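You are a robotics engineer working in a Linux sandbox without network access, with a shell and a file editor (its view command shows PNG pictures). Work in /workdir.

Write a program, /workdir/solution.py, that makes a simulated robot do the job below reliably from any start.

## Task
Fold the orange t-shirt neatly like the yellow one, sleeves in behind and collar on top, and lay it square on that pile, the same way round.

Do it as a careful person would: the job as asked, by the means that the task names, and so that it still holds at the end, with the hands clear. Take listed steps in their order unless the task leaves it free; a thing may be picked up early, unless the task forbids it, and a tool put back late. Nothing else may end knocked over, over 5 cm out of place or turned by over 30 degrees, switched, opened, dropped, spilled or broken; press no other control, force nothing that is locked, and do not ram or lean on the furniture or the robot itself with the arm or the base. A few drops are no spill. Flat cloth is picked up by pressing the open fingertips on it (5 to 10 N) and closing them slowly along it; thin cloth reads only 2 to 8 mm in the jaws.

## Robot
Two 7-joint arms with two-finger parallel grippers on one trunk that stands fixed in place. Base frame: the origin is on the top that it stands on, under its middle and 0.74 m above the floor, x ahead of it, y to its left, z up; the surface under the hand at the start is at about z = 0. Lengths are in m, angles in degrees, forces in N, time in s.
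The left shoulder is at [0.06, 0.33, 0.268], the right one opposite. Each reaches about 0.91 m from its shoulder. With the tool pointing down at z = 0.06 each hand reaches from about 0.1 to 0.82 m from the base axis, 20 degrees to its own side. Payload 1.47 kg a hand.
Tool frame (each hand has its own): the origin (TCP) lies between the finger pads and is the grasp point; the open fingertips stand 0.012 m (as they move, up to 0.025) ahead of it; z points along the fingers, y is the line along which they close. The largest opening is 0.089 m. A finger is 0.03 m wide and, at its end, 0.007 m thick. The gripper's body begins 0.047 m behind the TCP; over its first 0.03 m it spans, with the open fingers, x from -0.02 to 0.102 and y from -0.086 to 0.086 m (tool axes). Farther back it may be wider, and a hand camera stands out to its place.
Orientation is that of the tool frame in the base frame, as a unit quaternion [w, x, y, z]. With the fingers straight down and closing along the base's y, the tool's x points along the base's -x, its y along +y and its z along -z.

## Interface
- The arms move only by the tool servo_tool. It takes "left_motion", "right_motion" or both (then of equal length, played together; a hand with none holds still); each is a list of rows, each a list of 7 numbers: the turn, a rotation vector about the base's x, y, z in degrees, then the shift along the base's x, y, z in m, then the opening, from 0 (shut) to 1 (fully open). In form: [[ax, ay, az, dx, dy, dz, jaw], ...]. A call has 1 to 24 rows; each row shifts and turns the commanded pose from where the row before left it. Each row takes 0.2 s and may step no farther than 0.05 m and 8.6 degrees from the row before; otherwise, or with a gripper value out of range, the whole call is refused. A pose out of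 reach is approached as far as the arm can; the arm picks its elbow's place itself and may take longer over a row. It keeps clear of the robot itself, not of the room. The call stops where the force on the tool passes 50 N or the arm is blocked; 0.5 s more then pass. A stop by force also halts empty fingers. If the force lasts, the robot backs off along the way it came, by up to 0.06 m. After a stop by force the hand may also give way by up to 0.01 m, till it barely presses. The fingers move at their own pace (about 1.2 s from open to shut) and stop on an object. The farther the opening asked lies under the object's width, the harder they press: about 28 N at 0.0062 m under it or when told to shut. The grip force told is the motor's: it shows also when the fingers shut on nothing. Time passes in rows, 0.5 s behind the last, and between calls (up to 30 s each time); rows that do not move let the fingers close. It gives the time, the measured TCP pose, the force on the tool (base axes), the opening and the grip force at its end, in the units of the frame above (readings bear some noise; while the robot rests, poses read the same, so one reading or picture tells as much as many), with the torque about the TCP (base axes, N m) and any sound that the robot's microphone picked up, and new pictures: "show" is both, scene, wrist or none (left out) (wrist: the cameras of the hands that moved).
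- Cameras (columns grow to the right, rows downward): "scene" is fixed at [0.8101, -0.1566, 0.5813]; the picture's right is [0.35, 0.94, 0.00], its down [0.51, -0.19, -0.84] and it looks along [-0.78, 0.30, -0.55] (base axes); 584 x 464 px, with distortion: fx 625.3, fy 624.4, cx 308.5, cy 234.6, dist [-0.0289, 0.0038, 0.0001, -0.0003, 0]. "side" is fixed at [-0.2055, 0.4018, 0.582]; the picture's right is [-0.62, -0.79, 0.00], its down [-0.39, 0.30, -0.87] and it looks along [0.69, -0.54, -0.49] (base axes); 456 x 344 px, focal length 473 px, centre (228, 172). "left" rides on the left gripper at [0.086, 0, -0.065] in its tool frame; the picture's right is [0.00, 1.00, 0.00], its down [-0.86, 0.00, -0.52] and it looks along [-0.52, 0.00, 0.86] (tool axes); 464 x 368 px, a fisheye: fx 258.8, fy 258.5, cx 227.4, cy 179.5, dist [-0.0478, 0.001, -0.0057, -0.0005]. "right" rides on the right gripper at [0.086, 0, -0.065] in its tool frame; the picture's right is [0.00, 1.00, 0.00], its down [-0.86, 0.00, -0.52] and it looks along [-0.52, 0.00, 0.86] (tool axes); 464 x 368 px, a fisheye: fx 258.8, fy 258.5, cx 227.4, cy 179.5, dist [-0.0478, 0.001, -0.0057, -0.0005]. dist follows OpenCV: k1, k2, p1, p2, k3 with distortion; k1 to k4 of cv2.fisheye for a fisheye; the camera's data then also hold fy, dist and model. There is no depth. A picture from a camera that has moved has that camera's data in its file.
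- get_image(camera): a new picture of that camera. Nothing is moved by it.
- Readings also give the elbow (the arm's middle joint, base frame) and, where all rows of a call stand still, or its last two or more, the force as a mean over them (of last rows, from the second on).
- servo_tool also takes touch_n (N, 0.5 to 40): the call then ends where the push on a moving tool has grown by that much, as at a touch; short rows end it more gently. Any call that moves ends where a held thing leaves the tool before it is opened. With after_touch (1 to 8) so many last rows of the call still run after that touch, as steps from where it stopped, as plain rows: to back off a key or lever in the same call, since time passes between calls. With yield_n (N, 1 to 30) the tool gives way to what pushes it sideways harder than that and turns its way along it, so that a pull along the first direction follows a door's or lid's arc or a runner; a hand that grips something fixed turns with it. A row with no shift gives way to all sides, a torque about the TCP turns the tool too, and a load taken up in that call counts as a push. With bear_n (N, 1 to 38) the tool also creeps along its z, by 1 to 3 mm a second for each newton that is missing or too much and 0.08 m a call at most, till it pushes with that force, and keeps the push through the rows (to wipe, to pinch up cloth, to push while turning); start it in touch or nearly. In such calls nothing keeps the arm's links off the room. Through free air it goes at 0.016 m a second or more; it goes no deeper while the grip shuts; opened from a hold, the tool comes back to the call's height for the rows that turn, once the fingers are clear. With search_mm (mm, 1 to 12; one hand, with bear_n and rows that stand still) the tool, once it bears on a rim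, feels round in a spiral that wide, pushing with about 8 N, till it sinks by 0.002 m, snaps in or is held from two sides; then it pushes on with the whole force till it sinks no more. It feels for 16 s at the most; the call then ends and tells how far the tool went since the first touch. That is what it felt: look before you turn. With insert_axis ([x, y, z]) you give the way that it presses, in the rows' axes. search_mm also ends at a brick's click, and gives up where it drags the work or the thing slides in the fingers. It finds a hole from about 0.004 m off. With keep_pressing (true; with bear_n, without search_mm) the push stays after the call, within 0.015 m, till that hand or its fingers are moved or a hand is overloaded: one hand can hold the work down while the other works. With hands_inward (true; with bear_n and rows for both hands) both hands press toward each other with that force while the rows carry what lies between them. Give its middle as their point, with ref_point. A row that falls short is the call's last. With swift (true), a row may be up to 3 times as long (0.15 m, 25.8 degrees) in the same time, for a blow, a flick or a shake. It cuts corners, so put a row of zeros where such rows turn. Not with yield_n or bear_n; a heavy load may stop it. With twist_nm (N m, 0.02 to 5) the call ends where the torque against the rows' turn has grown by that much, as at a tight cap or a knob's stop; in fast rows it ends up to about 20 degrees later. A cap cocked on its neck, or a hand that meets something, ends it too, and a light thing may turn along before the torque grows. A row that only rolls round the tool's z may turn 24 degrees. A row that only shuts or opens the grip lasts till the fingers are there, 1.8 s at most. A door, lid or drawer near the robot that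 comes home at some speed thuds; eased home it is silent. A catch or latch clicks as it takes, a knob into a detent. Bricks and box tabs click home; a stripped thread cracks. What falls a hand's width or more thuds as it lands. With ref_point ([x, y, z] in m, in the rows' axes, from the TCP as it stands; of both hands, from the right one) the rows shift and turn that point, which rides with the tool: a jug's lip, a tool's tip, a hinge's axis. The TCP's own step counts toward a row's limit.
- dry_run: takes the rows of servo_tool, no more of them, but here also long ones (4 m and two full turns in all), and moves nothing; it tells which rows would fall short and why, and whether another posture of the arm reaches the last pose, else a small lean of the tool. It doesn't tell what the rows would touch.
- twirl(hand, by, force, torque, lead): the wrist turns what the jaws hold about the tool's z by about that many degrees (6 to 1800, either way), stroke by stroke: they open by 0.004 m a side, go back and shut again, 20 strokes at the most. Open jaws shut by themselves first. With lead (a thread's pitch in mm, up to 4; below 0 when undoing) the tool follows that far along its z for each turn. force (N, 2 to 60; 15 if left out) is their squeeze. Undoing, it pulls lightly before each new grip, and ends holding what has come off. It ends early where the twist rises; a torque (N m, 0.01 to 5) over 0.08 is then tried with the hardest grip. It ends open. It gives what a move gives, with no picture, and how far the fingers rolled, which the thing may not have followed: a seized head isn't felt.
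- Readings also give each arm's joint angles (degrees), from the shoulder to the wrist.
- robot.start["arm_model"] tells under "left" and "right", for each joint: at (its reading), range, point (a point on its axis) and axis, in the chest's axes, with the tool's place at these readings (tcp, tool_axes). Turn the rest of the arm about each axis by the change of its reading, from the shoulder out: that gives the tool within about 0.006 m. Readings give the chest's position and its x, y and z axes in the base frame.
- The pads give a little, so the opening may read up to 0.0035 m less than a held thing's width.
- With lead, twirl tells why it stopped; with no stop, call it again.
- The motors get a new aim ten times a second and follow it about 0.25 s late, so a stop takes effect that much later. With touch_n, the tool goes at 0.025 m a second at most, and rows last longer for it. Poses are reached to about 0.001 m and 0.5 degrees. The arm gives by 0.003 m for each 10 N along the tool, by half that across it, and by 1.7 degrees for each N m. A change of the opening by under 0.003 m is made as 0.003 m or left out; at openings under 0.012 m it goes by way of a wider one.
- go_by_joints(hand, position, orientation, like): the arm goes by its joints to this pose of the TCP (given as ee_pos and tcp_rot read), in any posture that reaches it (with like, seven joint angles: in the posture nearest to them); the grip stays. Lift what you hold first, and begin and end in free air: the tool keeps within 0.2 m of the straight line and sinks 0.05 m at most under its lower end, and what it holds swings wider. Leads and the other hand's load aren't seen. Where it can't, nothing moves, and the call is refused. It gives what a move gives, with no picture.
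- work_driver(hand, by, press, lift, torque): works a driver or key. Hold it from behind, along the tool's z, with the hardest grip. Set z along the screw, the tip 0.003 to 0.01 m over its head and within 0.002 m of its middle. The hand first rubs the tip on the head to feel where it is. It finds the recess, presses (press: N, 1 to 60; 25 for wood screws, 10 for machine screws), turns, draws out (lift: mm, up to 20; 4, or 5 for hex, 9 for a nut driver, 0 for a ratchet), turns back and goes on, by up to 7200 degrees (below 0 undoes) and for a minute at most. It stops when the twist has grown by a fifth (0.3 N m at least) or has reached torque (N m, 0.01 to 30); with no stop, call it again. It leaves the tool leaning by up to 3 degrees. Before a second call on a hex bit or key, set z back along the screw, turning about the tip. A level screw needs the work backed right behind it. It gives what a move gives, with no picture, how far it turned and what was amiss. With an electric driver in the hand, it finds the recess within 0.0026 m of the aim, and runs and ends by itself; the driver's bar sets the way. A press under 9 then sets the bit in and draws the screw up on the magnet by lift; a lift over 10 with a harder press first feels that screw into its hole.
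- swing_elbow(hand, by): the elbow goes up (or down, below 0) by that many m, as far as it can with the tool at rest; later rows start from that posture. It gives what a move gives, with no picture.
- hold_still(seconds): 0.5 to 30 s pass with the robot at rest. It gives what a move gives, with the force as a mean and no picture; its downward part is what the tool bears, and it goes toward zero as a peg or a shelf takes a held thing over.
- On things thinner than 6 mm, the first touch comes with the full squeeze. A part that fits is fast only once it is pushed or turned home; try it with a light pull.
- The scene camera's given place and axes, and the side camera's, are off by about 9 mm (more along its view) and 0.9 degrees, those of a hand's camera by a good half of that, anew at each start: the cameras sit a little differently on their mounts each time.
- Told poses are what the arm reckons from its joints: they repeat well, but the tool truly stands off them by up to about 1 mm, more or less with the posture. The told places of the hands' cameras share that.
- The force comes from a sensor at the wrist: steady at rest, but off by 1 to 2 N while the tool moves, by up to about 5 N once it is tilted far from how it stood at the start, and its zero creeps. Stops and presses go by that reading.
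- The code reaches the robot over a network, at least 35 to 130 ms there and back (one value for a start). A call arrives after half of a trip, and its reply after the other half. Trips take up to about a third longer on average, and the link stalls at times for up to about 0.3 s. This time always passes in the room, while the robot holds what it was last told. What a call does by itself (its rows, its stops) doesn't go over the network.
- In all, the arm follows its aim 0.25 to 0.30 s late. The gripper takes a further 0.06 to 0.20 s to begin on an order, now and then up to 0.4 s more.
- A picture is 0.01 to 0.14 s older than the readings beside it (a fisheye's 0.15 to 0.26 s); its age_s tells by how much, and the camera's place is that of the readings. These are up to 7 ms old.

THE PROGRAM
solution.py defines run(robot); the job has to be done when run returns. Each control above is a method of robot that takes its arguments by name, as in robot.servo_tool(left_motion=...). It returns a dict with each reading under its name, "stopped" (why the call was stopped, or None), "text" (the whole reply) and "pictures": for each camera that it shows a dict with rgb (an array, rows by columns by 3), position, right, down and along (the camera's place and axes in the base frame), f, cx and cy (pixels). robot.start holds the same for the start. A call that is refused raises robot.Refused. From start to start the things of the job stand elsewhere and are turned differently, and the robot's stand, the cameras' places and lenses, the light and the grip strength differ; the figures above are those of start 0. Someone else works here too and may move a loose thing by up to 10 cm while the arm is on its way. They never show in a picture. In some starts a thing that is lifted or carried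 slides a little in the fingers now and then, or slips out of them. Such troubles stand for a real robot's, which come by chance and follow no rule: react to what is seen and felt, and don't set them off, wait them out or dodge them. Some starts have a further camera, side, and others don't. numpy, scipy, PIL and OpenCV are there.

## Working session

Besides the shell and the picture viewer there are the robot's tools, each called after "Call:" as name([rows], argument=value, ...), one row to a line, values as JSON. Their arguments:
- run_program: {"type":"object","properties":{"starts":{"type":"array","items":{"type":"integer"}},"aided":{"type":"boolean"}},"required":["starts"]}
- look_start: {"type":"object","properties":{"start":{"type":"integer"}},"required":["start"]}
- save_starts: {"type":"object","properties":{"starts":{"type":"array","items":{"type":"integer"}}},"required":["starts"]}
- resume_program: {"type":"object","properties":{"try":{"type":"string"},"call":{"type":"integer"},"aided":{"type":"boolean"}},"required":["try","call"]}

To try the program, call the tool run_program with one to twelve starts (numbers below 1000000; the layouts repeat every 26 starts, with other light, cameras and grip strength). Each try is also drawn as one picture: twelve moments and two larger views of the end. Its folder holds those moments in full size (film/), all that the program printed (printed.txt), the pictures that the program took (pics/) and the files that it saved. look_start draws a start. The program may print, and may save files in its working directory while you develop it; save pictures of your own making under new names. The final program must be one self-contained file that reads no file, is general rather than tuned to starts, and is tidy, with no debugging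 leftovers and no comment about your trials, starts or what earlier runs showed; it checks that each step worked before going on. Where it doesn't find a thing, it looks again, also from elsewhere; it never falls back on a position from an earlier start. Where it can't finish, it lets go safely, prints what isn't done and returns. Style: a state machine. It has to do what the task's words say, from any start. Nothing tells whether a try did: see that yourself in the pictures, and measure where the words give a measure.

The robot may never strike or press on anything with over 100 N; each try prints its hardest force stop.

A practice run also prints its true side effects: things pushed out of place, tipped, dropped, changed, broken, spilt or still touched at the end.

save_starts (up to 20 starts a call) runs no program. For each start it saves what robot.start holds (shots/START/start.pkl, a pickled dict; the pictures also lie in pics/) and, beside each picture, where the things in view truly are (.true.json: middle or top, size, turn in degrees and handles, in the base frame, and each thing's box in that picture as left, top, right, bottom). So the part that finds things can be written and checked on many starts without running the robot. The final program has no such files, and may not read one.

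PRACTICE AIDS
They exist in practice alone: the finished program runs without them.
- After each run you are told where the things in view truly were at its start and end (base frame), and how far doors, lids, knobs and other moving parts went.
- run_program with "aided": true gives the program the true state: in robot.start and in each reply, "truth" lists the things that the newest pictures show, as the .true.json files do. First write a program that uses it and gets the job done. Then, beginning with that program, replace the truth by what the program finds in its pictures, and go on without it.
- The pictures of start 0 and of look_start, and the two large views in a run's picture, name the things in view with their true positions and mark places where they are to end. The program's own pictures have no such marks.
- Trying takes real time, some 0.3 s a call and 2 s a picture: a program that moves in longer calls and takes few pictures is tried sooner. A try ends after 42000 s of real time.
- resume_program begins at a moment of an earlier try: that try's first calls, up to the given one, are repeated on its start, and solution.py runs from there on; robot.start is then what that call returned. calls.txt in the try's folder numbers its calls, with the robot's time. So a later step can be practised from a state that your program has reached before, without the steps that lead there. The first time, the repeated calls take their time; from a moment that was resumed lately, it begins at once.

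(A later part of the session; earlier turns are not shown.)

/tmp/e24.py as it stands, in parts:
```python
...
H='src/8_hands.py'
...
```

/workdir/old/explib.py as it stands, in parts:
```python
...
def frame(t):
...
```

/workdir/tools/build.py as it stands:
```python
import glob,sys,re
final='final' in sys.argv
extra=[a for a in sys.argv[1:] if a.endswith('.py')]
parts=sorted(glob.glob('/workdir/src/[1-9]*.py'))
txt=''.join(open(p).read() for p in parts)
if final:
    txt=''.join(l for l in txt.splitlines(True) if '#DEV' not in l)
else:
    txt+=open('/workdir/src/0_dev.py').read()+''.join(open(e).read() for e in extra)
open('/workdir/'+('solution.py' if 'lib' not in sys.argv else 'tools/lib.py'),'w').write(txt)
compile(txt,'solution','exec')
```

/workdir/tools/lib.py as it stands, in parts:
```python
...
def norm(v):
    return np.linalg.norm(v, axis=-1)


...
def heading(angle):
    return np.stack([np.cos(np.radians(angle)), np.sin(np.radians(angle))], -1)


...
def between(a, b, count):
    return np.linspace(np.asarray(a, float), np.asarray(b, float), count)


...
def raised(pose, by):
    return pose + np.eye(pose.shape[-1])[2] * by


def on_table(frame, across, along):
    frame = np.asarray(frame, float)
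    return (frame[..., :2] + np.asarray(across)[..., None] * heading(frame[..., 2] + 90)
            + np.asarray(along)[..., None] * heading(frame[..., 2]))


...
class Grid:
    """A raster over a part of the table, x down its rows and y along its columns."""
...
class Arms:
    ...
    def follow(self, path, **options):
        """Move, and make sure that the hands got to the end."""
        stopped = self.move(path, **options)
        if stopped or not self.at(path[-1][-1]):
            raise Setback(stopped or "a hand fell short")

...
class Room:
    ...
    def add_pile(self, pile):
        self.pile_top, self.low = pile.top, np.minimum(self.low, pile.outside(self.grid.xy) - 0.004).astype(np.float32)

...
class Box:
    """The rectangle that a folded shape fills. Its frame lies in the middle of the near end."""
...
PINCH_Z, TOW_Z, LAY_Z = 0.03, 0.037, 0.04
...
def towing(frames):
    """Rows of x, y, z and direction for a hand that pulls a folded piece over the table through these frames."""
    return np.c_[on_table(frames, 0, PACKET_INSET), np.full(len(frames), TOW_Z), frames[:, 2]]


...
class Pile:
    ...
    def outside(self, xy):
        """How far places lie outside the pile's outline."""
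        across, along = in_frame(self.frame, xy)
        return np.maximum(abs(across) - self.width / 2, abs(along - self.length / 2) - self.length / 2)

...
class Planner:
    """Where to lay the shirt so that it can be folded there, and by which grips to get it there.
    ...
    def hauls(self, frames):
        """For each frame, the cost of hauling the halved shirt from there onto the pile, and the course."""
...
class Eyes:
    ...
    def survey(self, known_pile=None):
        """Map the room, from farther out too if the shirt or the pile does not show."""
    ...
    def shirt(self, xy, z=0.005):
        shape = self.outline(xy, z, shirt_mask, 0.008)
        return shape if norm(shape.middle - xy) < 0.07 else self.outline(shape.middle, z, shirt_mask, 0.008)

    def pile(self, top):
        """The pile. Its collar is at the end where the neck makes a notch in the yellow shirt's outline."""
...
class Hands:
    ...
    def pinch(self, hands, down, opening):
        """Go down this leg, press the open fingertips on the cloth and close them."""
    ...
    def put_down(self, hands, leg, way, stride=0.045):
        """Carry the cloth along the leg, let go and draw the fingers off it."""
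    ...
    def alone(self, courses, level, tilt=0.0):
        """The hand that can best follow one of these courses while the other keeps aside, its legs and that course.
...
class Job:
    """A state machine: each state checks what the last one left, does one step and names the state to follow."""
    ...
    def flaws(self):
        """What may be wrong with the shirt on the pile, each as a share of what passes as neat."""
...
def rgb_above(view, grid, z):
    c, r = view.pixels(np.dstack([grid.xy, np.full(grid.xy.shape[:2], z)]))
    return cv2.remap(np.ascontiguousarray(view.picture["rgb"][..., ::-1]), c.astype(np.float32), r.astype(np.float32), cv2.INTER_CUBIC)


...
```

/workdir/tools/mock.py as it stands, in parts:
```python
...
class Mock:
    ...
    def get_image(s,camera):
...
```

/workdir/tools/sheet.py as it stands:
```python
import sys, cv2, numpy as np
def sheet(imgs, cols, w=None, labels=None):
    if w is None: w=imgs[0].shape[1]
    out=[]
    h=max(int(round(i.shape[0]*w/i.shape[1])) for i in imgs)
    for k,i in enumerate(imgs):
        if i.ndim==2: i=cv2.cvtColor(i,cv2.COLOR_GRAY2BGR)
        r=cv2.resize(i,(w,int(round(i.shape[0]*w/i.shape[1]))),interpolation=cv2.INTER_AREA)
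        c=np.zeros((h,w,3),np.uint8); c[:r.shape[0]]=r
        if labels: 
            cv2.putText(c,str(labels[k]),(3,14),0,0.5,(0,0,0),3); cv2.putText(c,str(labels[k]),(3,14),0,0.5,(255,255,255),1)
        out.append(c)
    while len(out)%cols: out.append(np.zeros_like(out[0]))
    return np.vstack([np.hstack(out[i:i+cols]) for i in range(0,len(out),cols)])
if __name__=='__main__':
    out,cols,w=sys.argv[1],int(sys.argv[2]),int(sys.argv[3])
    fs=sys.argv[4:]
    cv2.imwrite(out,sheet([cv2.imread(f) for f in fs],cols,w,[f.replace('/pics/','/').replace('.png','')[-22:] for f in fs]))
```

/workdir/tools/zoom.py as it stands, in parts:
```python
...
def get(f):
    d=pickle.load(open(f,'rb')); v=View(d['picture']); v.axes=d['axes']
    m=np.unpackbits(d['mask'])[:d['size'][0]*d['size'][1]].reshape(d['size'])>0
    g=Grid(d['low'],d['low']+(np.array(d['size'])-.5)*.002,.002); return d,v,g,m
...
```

```bash
cd /workdir && python - <<'E'
import sys; sys.path.insert(0,'/workdir/tools')
from zoom import *
ims=[];L=[]
for d in sorted(glob.glob('runs/01[0-2]_*')):
    im=cv2.imread(d+'/film.png'); ims+= [im[600:,120:520],im[600:,760:1160]]; L+=[d[5:8]]*2
for f in sorted(glob.glob('runs/032_start264/s*_packet.pkl')+glob.glob('runs/032_start264/s*_result.pkl'),key=lambda f:int(f.split('/s')[-1].split('_')[0]))[:6]:
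    d,v,g,m=get(f); c=g.xy[m].mean(0); h=.18; gr=Grid(c-h,c+h,2*h/258); im=rgb_above(v,gr,d['z'])[:258,:258]; ims.append(np.clip(im*(200/np.percentile(im[...,2],90)),0,255).astype(np.uint8)); L.append(f.split('/')[-1][:-4])
cv2.imwrite('view/a.png',sheet(ims,6,258,L))
E
```

```text
(no output)
```

View /workdir/view/a.png

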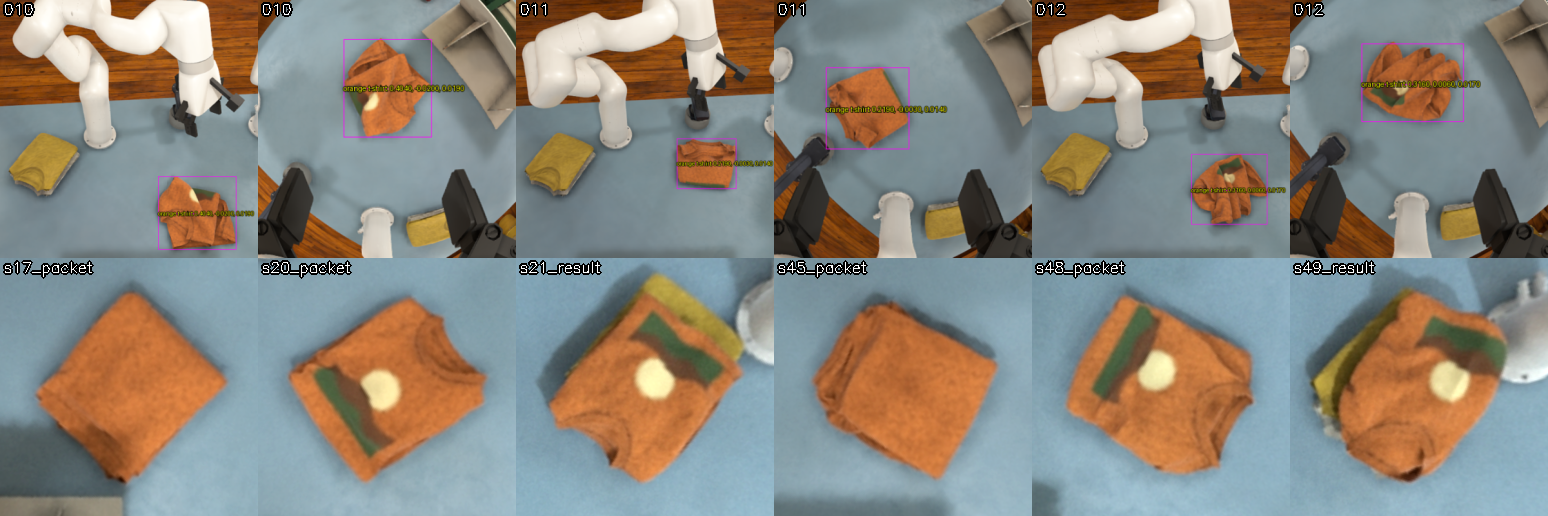

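```bash
cd /workdir && grep trims runs/032_start264/log.txt; sed -n 184,192p runs/032_start264/log.txt | cut -c1-200; cat > old/x33.py <<'E'


def run(robot):
    HIGH, STRIDE = 0.085, 0.036
    j = Job(robot); j.eyes.trims = np.array(TRIMS).reshape(2, 2); j.pile_top = 0.04
    j.eyes.survey(); pile = j.pile = j.eyes.pile(0.04); j.eyes.room.add_pile(pile); H = j.hands
    P = Planner.__new__(Planner); P.room, P.pile = j.eyes.room, pile
    box = Box(j.eyes.shirt(on_table([0.363, -0.251, 123.9], 0, 0.11), 0.012), 123.9, 25)
    rows = towing(P.hauls(box.frame[None])[1][0])
    travel = np.r_[0, np.cumsum(norm(np.diff(rows[:, :2], axis=0)))]
    edge = travel[np.argmax(pile.outside(rows[:, :2]) < 0)]
    rows[:, 2] = np.interp(travel, (edge - 0.08, edge - 0.03, edge + 0.04, travel[-1] - 0.05, travel[-1]),
                           (TOW_Z, pile.top + 0.06, pile.top + HIGH, pile.top + HIGH, pile.top + 0.042))
    course = np.r_[between(raised(rows[0], 0.05), raised(rows[0], -0.005), 3), rows]
    hand, (down, along), _ = H.alone([(0, course)], np.r_[1, 1, 1, np.linspace(1, 0, len(rows))])
    H.pinch((hand,), down, 0.55)
    k = np.argmax(travel > edge - 0.09)
    j.arms.follow([along[:k]], hands=(hand,), stride=0.012); robot.get_image(camera="scene")
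    H.put_down((hand,), along[k:], -heading(rows[-1, 3]), stride=STRIDE)
    print(np.round(list(j.flaws().values()), 2)); print([l for l in open("log.txt") if l.startswith("result")][-1])
E
t=$(grep trims runs/032_start264/log.txt | sed 's/trims //; s/\[ */[/; s/ *\]/]/; s/  */, /g'); sed -i "s/TRIMS/$t/" old/x33.py; python tools/build.py old/x33.py
```

```text
trims [ 0.61  -0.402  0.106 -0.264]
  mv t=397  swift | l [305, 502, 400, 215, 0, 0] f[0, 0, 0] w48.8 e[-6, 31, 54] j[-15, -34, -13, 118, -7, 95, 9] | r [354, -239, 87, 214, 0, 0] f[0, 0, 0] w48.3 e[2, -29, 56] j[-12, -19, 32, 160, 16, 
  mv t=400  touch_n | r [355, -238, 32, 214, 0, 0] f[0, -1, 1] w48.3 e[8, -30, 56] j[-16, -6, 35, 162, 7, 23, -22]
  mv t=403  bear_n | r [356, -238, 30, 214, 1, 0] f[0, 0, 6] w6.4 e[8, -31, 56] j[-16, -5, 35, 162, 7, 22, -22]
  mv t=408  | r [526, -456, 38, 221, 17, 14] f[-1, 0, 2] w5.1 e[18, -41, 53] j[-41, 19, 22, 134, 35, 21, -93]
  mv t=414  | r [543, -689, 38, 179, 28, 10] f[-1, -1, 1] w4.8 e[20, -49, 48] j[-53, 35, 12, 107, 41, 31, -77]
  mv t=419  | r [294, -639, 40, 83, 11, 9] f[0, -1, 0] w4.5 e[12, -40, 55] j[-38, 8, -20, 143, 30, 35, 14]
  mv t=424  | r [109, -491, 83, 61, -10, 14] f[0, -1, 1] w4.5 e[-2, -23, 54] j[-58, -35, -12, 172, -12, 61, 60]
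  mv t=426  | r [109, -491, 83, 61, -10, 14] f[0, -1, 1] w31.2 e[-2, -23, 54] j[-58, -35, -12, 172, -12, 61, 60]
  mv t=427  | r [82, -476, 153, 61, -10, 14] f[0, -1, 1] w31.2 e[-5, -16, 48] j[-61, -53, -11, 168, -13, 82, 56]
```

Call:
resume_program(try="032_start264", call=217)

```text
start 264: the program ran to its end; ended at 446 s after 29 calls; force stops 0; side effects: none; picture: runs/033_start264/film.png
truly, at the start (base frame, m): orange t-shirt middle [0.302, -0.161, 0.026], its own corners (two of the hem, then the upper outer ends) [[0.317, -0.174, 0.001], [0.304, -0.108, 0.001], [0.296, -0.067, 0.005], [0.34, -0.253, 0.001]], the middle of its top edge [0.341, -0.053, 0.001], 24% lying open; wringer leaflet middle [0.701, -0.19, 0.133], turned 90.0 degrees; folded yellow t-shirt middle [0.183, -0.533, 0.031], turned -120.0 degrees; folded white t-shirt middle [0.192, -0.53, 0.01], turned -123.0 degrees
truly, at the end (base frame, m): orange t-shirt middle [0.174, -0.521, 0.054], its own corners (two of the hem, then the upper outer ends) [[0.267, -0.531, 0.05], [0.227, -0.61, 0.05], [0.183, -0.571, 0.05], [0.189, -0.517, 0.047]], the middle of its top edge [0.269, -0.592, 0.043], 28% lying open
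[0.45 0.17 0.36 0.44 0.19 0.   0.41 0.  ]
result [ 0.003 -0.003] 0.0 0.188 0.226 0.99 [0.01  0.003 0.004 0.004] beyond [ 0.001  0.001  0.006 -0.004] motif 0.005 0.033 astray 0.0
```

```bash
cd /workdir; ls; wc -l src/*; cat old/x33.py
```

```text
old
pics
runs
shots
solution.py
src
start0
tools
view
    64 src/0_dev.py
    90 src/1_geometry.py
   270 src/2_model.py
   231 src/3_arms.py
   200 src/4_sight.py
   218 src/5_shirt.py
   401 src/6_plan.py
    97 src/7_eyes.py
   245 src/8_hands.py
   416 src/9_job.py
  2232 total


def run(robot):
    HIGH, STRIDE = 0.085, 0.036
    j = Job(robot); j.eyes.trims = np.array([0.61, -0.402, 0.106, -0.264]).reshape(2, 2); j.pile_top = 0.04
    j.eyes.survey(); pile = j.pile = j.eyes.pile(0.04); j.eyes.room.add_pile(pile); H = j.hands
    P = Planner.__new__(Planner); P.room, P.pile = j.eyes.room, pile
    box = Box(j.eyes.shirt(on_table([0.363, -0.251, 123.9], 0, 0.11), 0.012), 123.9, 25)
    rows = towing(P.hauls(box.frame[None])[1][0])
    travel = np.r_[0, np.cumsum(norm(np.diff(rows[:, :2], axis=0)))]
    edge = travel[np.argmax(pile.outside(rows[:, :2]) < 0)]
    rows[:, 2] = np.interp(travel, (edge - 0.08, edge - 0.03, edge + 0.04, travel[-1] - 0.05, travel[-1]),
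                           (TOW_Z, pile.top + 0.06, pile.top + HIGH, pile.top + HIGH, pile.top + 0.042))
    course = np.r_[between(raised(rows[0], 0.05), raised(rows[0], -0.005), 3), rows]
    hand, (down, along), _ = H.alone([(0, course)], np.r_[1, 1, 1, np.linspace(1, 0, len(rows))])
    H.pinch((hand,), down, 0.55)
    k = np.argmax(travel > edge - 0.09)
    j.arms.follow([along[:k]], hands=(hand,), stride=0.012); robot.get_image(camera="scene")
    H.put_down((hand,), along[k:], -heading(rows[-1, 3]), stride=STRIDE)
    print(np.round(list(j.flaws().values()), 2)); print([l for l in open("log.txt") if l.startswith("result")][-1])
```

```bash
cd /workdir; cat src/6_plan.py
```

```text
# -------------------------------------------------------------------------------------- planning

PINCH_Z, TOW_Z, LAY_Z = 0.03, 0.037, 0.04
EDGE_INSET = 0.005  # of a grip from the cloth's edge; a deeper one leaves the edge turned over
PACKET_INSET = 0.016  # of a grip that is to catch all layers of a folded piece
CORNER_HALF = 0.066  # half the distance of the hands on the corners of the folded shirt
TURNS = list(itertools.product((1, 0, -1), (0, 1, 2)))
HOLDS = list(itertools.product((1, -1), TURNS))
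CLOSE_HOLDS = [hold for hold in HOLDS if hold[1] != (0, 1)]  # side by side, the cameras cannot both be inward
# The ways to hang the shirt: where on the pattern the left hand lets go of it, the way along the pattern in
# which the hands lay it out, and how far it hangs down. A blind hold is reckoned as one near the top.
HANGS = {"hem": ((0.14, 0.017), -1, 0.42), "blind": ((0.125, 0.355), 1, 0.36)}
GRIPS = {"hem": "hem", "edge": "hem", "shoulders": "blind", "tips": "blind"}  # as which way each grip is reckoned
HANG_COST, ONE_HAND_COST, OVER_PILE_COST, TOW_COST, HAUL_COST = 4.0, 10.0, 12.0, 14.0, 35.0
LATTICE = np.array([0.025, 0.025, 15.0])  # the steps between the frames that are weighed
PACKET_LENGTH = 0.215
LANDING_DRIFT = (0.004, 0.002)  # across and along; the folded shirt settles so far short of where it is aimed
PIVOT = 0.65  # a piece that is pulled by one end turns about the point at this share of its length
TIGHTEST_BEND = 28.0  # over the square of its length: the turn per metre that such a piece can follow
HANG_CARE, FLAP_CARE, PACKET_CARE = 0.3, 1.5, 6.0
FLAP_GRIPS = np.array([(0.15, 0.018), (0.19, 0.295)])  # at the corner of the hem and at the end of the sleeve
DEEPER, DEEP_COST = 0.04, 14.0  # where there is no room at an end of the cloth, it is taken so much farther in
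BODY_RIM = np.array([(side * a, b) for side in (1, -1) for a, b in
                     [(0.05, 0.425), (0.13, 0.385), *itertools.product((0.05, BODY_HALF), np.arange(0, 0.36, 0.06))]])
HEM_RIM = BODY_RIM[BODY_RIM[:, 1] < 0.1]
SLEEVE_RIM = np.array([(0.2, 0.24), (0.21, 0.29), (0.19, 0.35), (-0.2, 0.24), (-0.21, 0.29), (-0.19, 0.35)])


def plain_cost(room, poses, care):
    """The burden of poses as they are; hopeless ones are not worked out."""
    out, line = poses[..., :2] - SHOULDERS[:, :2], poses[..., 0, :2] - poses[..., 1, :2]
    turns = poses[..., 3] - bearing(out)
    low, high = np.array(WRIST_RANGE).T
    hopeful = ((turns > low) & (turns < high) & (norm(out) < 0.9)).all((0, -1)) & (line[..., 1] > -0.77 * norm(line)).all(0)
    costs = np.full(poses.shape[:-2], np.inf)
    if hopeful.any():
        costs[:, hopeful] = burden(room, poses[:, hopeful], care)
    return costs


def least_cost(room, ways, levels, care, extras=0.0):
    """For each case, the worst burden on the best way. The poses are given by ways, stages and cases.

    Where every way is blocked, the hands are twisted and leant to see whether that frees one.
    """
    poses = np.swapaxes(ways, 0, 1)
    costs = plain_cost(room, poses, care)
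    totals = costs.max(0) + extras
    doubtful = (totals.min(0) >= BLOCKED) & np.isfinite(totals) & (np.asarray(extras) < BLOCKED)
    for cost, stage, level in zip(costs, poses, levels):
        rows = doubtful & (cost >= BLOCKED)
        if rows.any():
            cost[rows] = 2 + np.concatenate([relieved(room, part, level, care) for part in portions(stage[rows], 200)])
            doubtful &= cost < BLOCKED
    return np.minimum((costs.max(0) + extras).min(0), 9 * BLOCKED)


def lone_strains(room, frames, level, ground=0.0):
    """The strain of either hand, either way round, on the ground at these frames, its jaws closing along them."""
    xy, closing, costs = frames[:, :2], frames[:, 2], []
    for hand, turn in itertools.product((0, 1), (90, -90)):
        poses = stance(hand, xy, ground + LAY_Z - 0.01 * level, wrist_yaw(hand, xy, closing + turn), 0.0, level)
        cost = arm_strain(room, hand, poses)[0]
        rows = (cost >= BLOCKED) & (norm(xy - SHOULDERS[hand, :2]) < 0.9)
        if rows.any():
            cost[rows] = 2 + np.concatenate([leanings(room, hand, part, level)[0].min(1) for part in portions(poses[rows], 200)])
        costs.append(cost)
    return np.stack(costs, -1)


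def roughly(cost_of, frames):
    """The costs of frames; if they are many, those of the nearest points of the lattice."""
    if len(frames) < 200:
        return cost_of(frames)
    cells = np.round(frames / LATTICE)
    cells[:, 2] %= 360 / LATTICE[2]
    cells, back = np.unique(cells, axis=0, return_inverse=True)
    return cost_of(cells * LATTICE)[back.ravel()]


def tow_courses(length):
    """Courses of frames, seen from the first, through which a folded piece follows as its near end is pulled."""
    bends = [*itertools.product((-1, 0, 1), repeat=2), (0.5, 0.5), (-0.5, -0.5)]
    for travel, bend in itertools.product((0.06, 0.12, 0.2, 0.3), bends):
        turns = np.r_[0, np.cumsum(np.repeat(bend, 4))] / 8 * min(TIGHTEST_BEND * travel / length ** 2, 110)
        pivots = np.r_[[[0, 0]], np.cumsum(heading((turns[1:] + turns[:-1]) / 2), 0)] * -travel / 8
        yield np.c_[pivots + PIVOT * length * (heading(0) - heading(turns)), turns]


def haul_courses(starts, end, radius, run_in, count=37):
    """The frames through which the halved shirt, pulled by its folded edge, gets from each of the starts to the end.

    Its pivot goes round an arc, straight on, round another arc, and then straight for the length of the run-in.
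    """
    lever = PIVOT * PACKET_LENGTH
    first, second = np.array(list(itertools.product((1, -1), repeat=2))).T[..., None]  # which way round the arcs go
    line = on_table(starts, radius * first, lever) - on_table(end, radius * second, lever + run_in)
    straights = np.sqrt(np.maximum(norm(line) ** 2 - (radius * (second - first)) ** 2, 0))
    middle = bearing(line) + np.degrees(np.arctan2(radius * (second - first), straights))
    turns = np.dstack([first * (first * (starts[:, 2] - middle) % 360), second * (second * (middle - end[2]) % 360)])
    best = np.argmin(abs(turns).sum(-1) + 720 * (straights == 0), 0), np.arange(len(starts))
    arcs = radius * np.radians(abs(turns[best])) + 1e-9
    gone = np.outer(arcs.sum(1) + straights[best] + run_in, np.linspace(0, 1, count))
    shares = np.clip(np.dstack([gone, gone - arcs[:, :1] - straights[best][:, None]]) / arcs[:, None], 0, 1)
    directions = starts[:, 2:] - (shares * turns[best][:, None]).sum(-1)
    steps = np.diff(gone)[..., None] * heading((directions[:, 1:] + directions[:, :-1]) / 2)
    pivots = on_table(starts, 0, lever)[:, None] - np.cumsum(np.pad(steps, ((0, 0), (1, 0), (0, 0))), 1)
    pivots += np.linspace(0, on_table(end, 0, lever) - pivots[:, -1], count, axis=1)
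    return np.dstack([pivots - lever * heading(directions), directions])


def rim_of(length):
    """Places along the sides of a folded piece, across and along."""
    return np.array(list(itertools.product((-0.085, 0.085), np.linspace(0, length, 5))))


def placed(frames, course):
    """A course that is seen from its first frame, begun at each of these frames."""
    frames = frames[:, None]
    return np.dstack([on_table(frames, course[:, 1], course[:, 0]), frames[..., 2] + course[:, 2]])


def towing(frames):
    """Rows of x, y, z and direction for a hand that pulls a folded piece over the table through these frames."""
    return np.c_[on_table(frames, 0, PACKET_INSET), np.full(len(frames), TOW_Z), frames[:, 2]]


def alike(frames, frame, distance, angle):
    return (norm(frames[:, :2] - frame[:2]) < distance) & (abs(wrap(frames[:, 2] - frame[2])) < angle)


def pair_on(frames, across, along, z):
    """The pair poses with the left hand at this place in the frames and the right hand opposite."""
    return pair_at(on_table(frames, across, along), on_table(frames, -across, along), z)


def landing(frames, top, left_side, half=CORNER_HALF):
    """The course of pair poses that draws the hanging, folded shirt over the collar's end into these frames."""
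    beyond = PACKET_LENGTH + 0.051
    places = np.r_[[(beyond, PACKET_LENGTH + 0.041)], between((beyond, PACKET_LENGTH + 0.026), (0.062, 0.042), 9), [(0.029, 0.032)]]
    aims = np.concatenate([on_table(frames, *LANDING_DRIFT), frames[..., 2:]], -1)
    return np.array([pair_on(aims, left_side * half, along, max(top + z, LAY_Z)) for along, z in places])


def landing_stages(frames, top):
    """For each of the close holds, the poses that decide whether the shirt can be turned over into these frames."""
    return [np.array([pair_stance(pairs, turns) for pairs in landing(frames, top, -side)[[-1, 0, 6]]]) for side, turns in CLOSE_HOLDS]


class Pile:
    """The pile of folded shirts. Its frame runs from the middle of the folded edge to the collar."""

    def __init__(self, box, top):
        self.frame, self.width, self.length = box.bounds()
        self.box, self.top, self.middle = box, top, on_table(self.frame, 0, self.length / 2)

    def outside(self, xy):
        """How far places lie outside the pile's outline."""
        across, along = in_frame(self.frame, xy)
        return np.maximum(abs(across) - self.width / 2, abs(along - self.length / 2) - self.length / 2)

    def hauling(self, course):
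        """Rows of x, y, z and direction for a hand that pulls the halved shirt along a course from the table onto the pile."""
        rows = towing(course)
        travel = np.r_[0, np.cumsum(norm(np.diff(rows[:, :2], axis=0)))]
        edge = travel[np.argmax(self.outside(rows[:, :2]) < 0)]
        rows[:, 2] = np.interp(travel, (max(edge - 0.07, 0), max(edge - 0.03, 0.02), edge + 0.04, edge + 0.1),
                               (TOW_Z, self.top + 0.055, self.top + 0.055, self.top + 0.044))
        return rows


class Planner:
    """Where to lay the shirt so that it can be folded there, and by which grips to get it there.

    A hold is the side of the pattern that the left hand is on as the shirt lies face down, and the turns
    of the hands. A face is 1 for face down and -1 for face up.
    """

    def __init__(self, room, pile):
        self.room, self.pile = room, pile
        lattice = np.mgrid[0.2:0.7:0.025, -0.45:0.46:0.025, 0:360:15]
        middles = lattice.reshape(3, -1).T
        frames = np.c_[middles[:, :2] - 0.21 * heading(middles[:, 2]), middles[:, 2]]
        cramped = np.minimum(self.cramped(frames), self.over_pile(frames))
        keep = np.argsort(cramped + 8 * norm(middles[:, :2] - (0.35, 0)))[:2000]
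        keep = keep[cramped[keep] < BLOCKED]
        self.frames = frames[keep]

        def with_margin(costs):
            """Raise the costs of places whose neighbours are bad, as the cloth falls only roughly as planned."""
            sums = np.zeros((2, len(frames)))
            sums[0, keep], sums[1, keep] = np.minimum(costs, BLOCKED), 1
            total, count = (ndimage.uniform_filter(part.reshape(lattice.shape[1:]), 3, mode="wrap") for part in sums)
            return costs + 0.15 * total.ravel()[keep] / count.ravel()[keep]

        self.pick, self.lay = {}, {}
        for grip, (side, turns) in itertools.product(HANGS, HOLDS):
            course = self.course(self.frames, grip, side)
            stages = [pair_stance(pairs, turns) for pairs in course[[-1, -4, 1, 12]]]
            self.lay[grip, side, turns] = cramped[keep] + least_cost(room, [stages], [0.0] * 4, HANG_CARE)
            if grip == "hem":
                stages = [pair_stance(pair_on(self.frames, side * HANGS[grip][0][0], EDGE_INSET, PINCH_Z), turns, 1.0)]
                self.pick[side, turns] = with_margin(least_cost(room, [stages], [1.0], HANG_CARE))
        self.direct = np.concatenate([least_cost(room, [stages], [0.0] * 3, PACKET_CARE)
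                                      for stages in landing_stages(pile.frame[None], pile.top)])
        self.berths = self.stagings()
        self.landings = np.min([self.direct, *(costs + HAUL_COST * (self.direct.min() < BLOCKED) for costs, _ in self.berths)], 0)
        self.landings -= min(self.landings.min(), BLOCKED / 2)
        self.fold = with_margin(self.fold_cost(self.frames)) + self.cramped(self.frames) - cramped[keep]
        self.onward, self.wear, self.shunned, self.refusals = {}, np.zeros(len(keep)), np.zeros((0, 3)), 0
        self.look_ahead()

    def hauls(self, frames):
        """For each frame, the cost of hauling the halved shirt from there onto the pile, and the course."""
        pile, rim, costs, courses = self.pile, rim_of(PACKET_LENGTH), [], []
        for radius, run_in in itertools.product((0.2, 0.12), (0.2, 0.12, 0.04)):
            course = haul_courses(frames, np.r_[on_table(pile.frame, 0, 0.01), pile.frame[2]], radius, run_in)
            gaps = self.clearance(self.room.bare, course[:, :-4:3].reshape(-1, 3), rim).reshape(len(frames), -1)
            aboard = pile.outside(on_table(course[:, 1:, None], *rim[::2].T)).min(-1) < 0
            bends = (abs(np.diff(course[..., 2])) * (0.008 / radius + 0.3 * aboard)).sum(1)
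            costs.append(bends + 15 * norm(np.diff(course[..., :2], axis=1)).sum(1)
                         + tightness(gaps.min(1) - np.minimum(gaps[:, 0], 0), 0.05, 6))
            courses.append(course)
        return np.min(costs, 0), np.array(courses)[np.argmin(costs, 0), np.arange(len(frames))]

    def stagings(self):
        """Roomy berths on the table from which one hand can haul the shirt onto the pile, each with its costs by holds."""
        room, pile = self.room, self.pile
        frames = np.mgrid[0.12:0.65:0.035, -0.42:0.43:0.035, 0:360:15].reshape(3, -1).T + (0, 0, pile.frame[2])
        costs = tightness(self.clearance(room.floor, frames, rim_of(PACKET_LENGTH)) - 0.025, 0.05, 5)
        frames, costs = frames[costs < BLOCKED], costs[costs < BLOCKED]
        if not len(frames):
            return []
        costs += self.hauls(frames)[0]
        best = np.argsort(costs)[:1200]
        frames = frames[best]
        pulls = np.maximum(lone_strains(room, frames, 1.0), lone_strains(room, pile.frame[None], 0.0, pile.top)).min(1)
        by_holds = costs[best] + pulls + [4 * plain_cost(room, stages, PACKET_CARE).max(0) for stages in landing_stages(frames, 0.0)]
        return [(by_holds[:, k], frames[k]) for k in np.unique(by_holds.argmin(1)) if by_holds[:, k].min() < BLOCKED]

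    def look_ahead(self):
        """Work out, for each face and place, what remains to be done if the shirt is next hung by its hem."""
        self.onward = {face: np.full(len(self.frames), 9 * BLOCKED) for face in (1, -1)}
        for _ in range(3):
            held = {hold: self.choices(*hold).min(initial=9 * BLOCKED) for hold in HOLDS}
            self.onward = {face: np.min([self.pick[side, turns] + held[side * face, turns] for side, turns in HOLDS], 0)
                           for face in (1, -1)}

    def tried(self, frame, cost=4.0):
        """Make places like this one dearer for a while, so that the job does not go round in circles."""
        self.wear = 0.9 * self.wear + cost * (2 * alike(self.frames, frame, 0.035, 10) + alike(self.frames, frame, 0.07, 25)) / 3
        self.look_ahead()

    def shun(self, frame):
        """Note that the shirt lay flat in this frame and could not be folded."""
        self.shunned = np.r_[self.shunned, [frame]]
        self.tried(frame, 12.0)

    def accepts(self, frame):
        """Whether to fold a shirt that lies flat in this frame. With each place that is turned down, less is asked."""
        limit = min(self.fold.min() + 30 * (1 + self.refusals), 1.7 * BLOCKED)
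        if not alike(self.shunned, frame, 0.02, 6).any() and self.fold_cost(frame)[0] < limit:
            return True
        self.refusals += 1
        self.tried(frame, 8.0)
        return False

    def shifts(self, frame, face):
        """Short ways to draw a shirt from this frame to where both hands can take its hem, the best first."""
        ways = on_table(self.frames, 0, 0.21) - on_table(frame, 0, 0.21)
        near = alike(self.frames, frame, 0.16, 9) & (norm(ways) > 0.03) & (self.onward[face] < self.onward[face].min() + BLOCKED)
        return ways[near][np.argsort((self.onward[face] + self.wear + 150 * norm(ways))[near])]

    def holds_for(self, room, pile):
        """Whether the pile and the other things still stand as they did for this plan."""
        near = (norm(room.grid.xy - (0.3, 0)) < 0.45) & (np.maximum(room.floor, self.room.floor) < 0.1)
        return (norm(pile.middle - self.pile.middle) < 0.01 and abs(wrap(pile.frame[2] - self.pile.frame[2])) < 5
                and np.percentile(abs(room.floor - self.room.floor)[near], 95) < 0.02)

    @staticmethod
    def course(frames, grip, side):
        """The pair poses by which the hanging shirt is laid into these frames, from just above the table on."""
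        (across, along), way, drop = HANGS[grip]
        places = np.r_[[(drop, drop + 0.04)], between((drop, drop), (0, 0), 20)]
        return np.array([pair_on(frames, side * across, along - way * back, LAY_Z + z) for back, z in places])

    def choices(self, side, turns):
        """For each place where a shirt held by its hem may be laid, face down and face up, the cost of all the rest."""
        return HANG_COST + self.wear + np.array([self.lay["hem", side, turns] + np.minimum(self.fold, self.onward[1]),
                                                 self.lay["hem", -side, turns] + self.onward[-1]])

    def blind_choices(self, turns):
        """The same for a hold on unknown places, which is taken to leave the hem trailing, either side up."""
        rests = np.array([self.onward[face] for face in (1, -1)])
        rest = np.minimum(rests, rests.min() + 20).mean(0) + rests.min(0) - rests.min()
        return HANG_COST + self.wear + np.array([self.lay["blind", side, turns] + rest for side in (1, -1)])

    def best_places(self, costs, count=2):
        """The cheapest places that lie well apart."""
        costs = costs.copy()
        for _ in range(count if len(costs) else 0):
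            best = np.argmin(costs)
            yield best
            costs[alike(self.frames, self.frames[best], 0.06, 20)] = np.inf

    def clearance(self, field, frames, rim):
        return self.room.grid.read(field, on_table(frames[:, None], *rim.T)).min(1)

    def cramped(self, frames, field=None):
        """How short of room the flat shirt is in these frames."""
        body, sleeves = (self.clearance(self.room.floor if field is None else field, frames, rim) for rim in (BODY_RIM, SLEEVE_RIM))
        return tightness(body + 0.012, 0.06, 8) + tightness(sleeves + 0.05, 0.075, 4)

    def over_pile(self, frames):
        """The same for a shirt that is only to be taken up again, and may lie on the pile but for its hem."""
        return OVER_PILE_COST + self.cramped(frames, self.room.bare) + tightness(self.clearance(self.room.low, frames, HEM_RIM), 0.06, 8)

    def fold_cost(self, frames):
        """How awkward it is to fold in both sides, to halve the shirt and to move it to the pile from these frames."""
        frames = np.atleast_2d(frames)
        costs = np.zeros((3, len(frames))) + BLOCKED * (self.clearance(self.room.floor, frames, BODY_RIM) < -0.025)
        for cost, step in zip(costs, (self.flap_cost, lambda part: self.flap_cost(part, -1),
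                                      lambda part: self.with_tows(part, BODY_LENGTH, self.strip_cost))):
            left = costs.max(0) < BLOCKED
            if left.any():
                cost[left] = step(frames[left])
        total = costs.sum(0)
        return np.where(costs.max(0) < BLOCKED, np.interp(total, (0, 60, 3 * BLOCKED), (0, 60, BLOCKED)), total)

    def tow_costs(self, frames, length, cost_of):
        """For each course and each frame, the cost of towing a piece of this length and of the rest of the job."""
        costs, ends = [], []
        for course in tow_courses(length):
            rows = placed(frames, course[::2])
            room = self.clearance(self.room.floor, rows.reshape(-1, 3), rim_of(length)).reshape(len(frames), -1)
            costs.append(TOW_COST + 10 * norm(course[-1, :2]) + abs(np.diff(course[:, 2])).sum() / 40
                         + tightness(room.min(1) - np.minimum(room[:, 0], 0) + 0.004, 0.03, 3))
            ends.append(rows[:, -1])
        costs, ends = np.array(costs), np.array(ends)
        first = np.broadcast_to(lone_strains(self.room, frames, 1.0), (*costs.shape, 4))
        left = (costs < BLOCKED) & (first.min(-1) < BLOCKED)
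        costs[~left] += BLOCKED
        if left.any():
            last = roughly(lambda part: lone_strains(self.room, part, 0.0), ends[left])
            costs[left] += np.maximum(first[left], last).min(-1) + roughly(cost_of, ends[left])
        return costs

    def with_tows(self, frames, length, cost_of):
        """The costs of going on with a piece at these frames, after towing it elsewhere if that is better."""
        costs = cost_of(frames)
        dear = costs > 2 * TOW_COST
        if dear.any():
            costs[dear] = np.minimum(costs[dear], self.tow_costs(frames[dear], length, cost_of).min(0))
        return costs

    def flap_cost(self, frames, side=1):
        picks = [on_table(frames, side * across, along) for across, along in FLAP_GRIPS]
        puts = [on_table(frames, side * (self.pile.width - across), along) for across, along in FLAP_GRIPS]
        grounds = np.c_[np.zeros(len(frames)), self.room.height(picks[1][:, None])]  # a sleeve may lie on the pile
        ways = np.array([(pair_stance(pair_at(*picks[::order], PINCH_Z), turns, 1.0),
                          pair_stance(pair_at(*puts[::order], LAY_Z), turns)) for order, turns in HOLDS])
        ways[:, 0, ..., 2] += [grounds[:, ::order] for order, _ in HOLDS]
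        singly = ONE_HAND_COST
        for (across, along), (inward, onward), ground in zip(FLAP_GRIPS, ((0, DEEPER), (DEEPER, 0)), grounds.T):
            singly += np.minimum(self.lone_flap_cost(frames, side, across, along, ground),
                                 self.lone_flap_cost(frames, side, across - inward, along + onward, ground) + DEEP_COST)
        return np.minimum(least_cost(self.room, ways, (1.0, 0.0), FLAP_CARE), singly) + 200 * grounds[:, 1]

    def lone_flap_cost(self, frames, side, across, along, ground):
        """How awkward it is for the better hand to take the cloth at this place and fold it in."""
        pick, put = (np.c_[on_table(frames, side * place, along), frames[:, 2] + 90] for place in (across, self.pile.width - across))
        return np.maximum(lone_strains(self.room, pick, 1.0, ground), lone_strains(self.room, put, 0.0)).min(-1)

    def strip_cost(self, frames):
        """How awkward it is to halve a shirt whose sides are folded in, and then to move it to the pile."""
        costs = self.halving_cost(frames, 0.0)
        dear = costs > 2 * DEEP_COST
        if dear.any():
            costs[dear] = np.minimum(costs[dear], DEEP_COST + self.halving_cost(frames[dear], DEEPER))
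        left = costs < BLOCKED
        if left.any():
            creases = np.c_[on_table(frames[left], 0, BODY_LENGTH - PACKET_LENGTH), frames[left, 2]]
            costs[left] += self.with_tows(creases, PACKET_LENGTH, self.packet_cost)
        return costs

    def halving_cost(self, frames, deeper):
        stages = ((0.008 + deeper, LAY_Z, 1.0), (0.37 - deeper, LAY_Z, 0.0), (0.19, 0.14, 0.5))
        ways = [[pair_stance(pair_on(frames, side * CORNER_HALF, along, z), turns, level) for along, z, level in stages]
                for side, turns in CLOSE_HOLDS]
        return least_cost(self.room, ways, [level for *_, level in stages], PACKET_CARE / 2)

    def packet_cost(self, frames):
        """How awkward it is to move the halved shirt to the pile."""
        return self.pick_cost(frames, self.landings)

    def pick_cost(self, frames, onward):
        """The cost of taking the halved shirt up by the best of the close holds, each with its cost to follow."""
        ways = [[pair_stance(pair_on(frames, side * CORNER_HALF, PACKET_INSET, LAY_Z), turns, 1.0)] for side, turns in CLOSE_HOLDS]
        return least_cost(self.room, ways, (1.0,), PACKET_CARE, onward[:, None])
```

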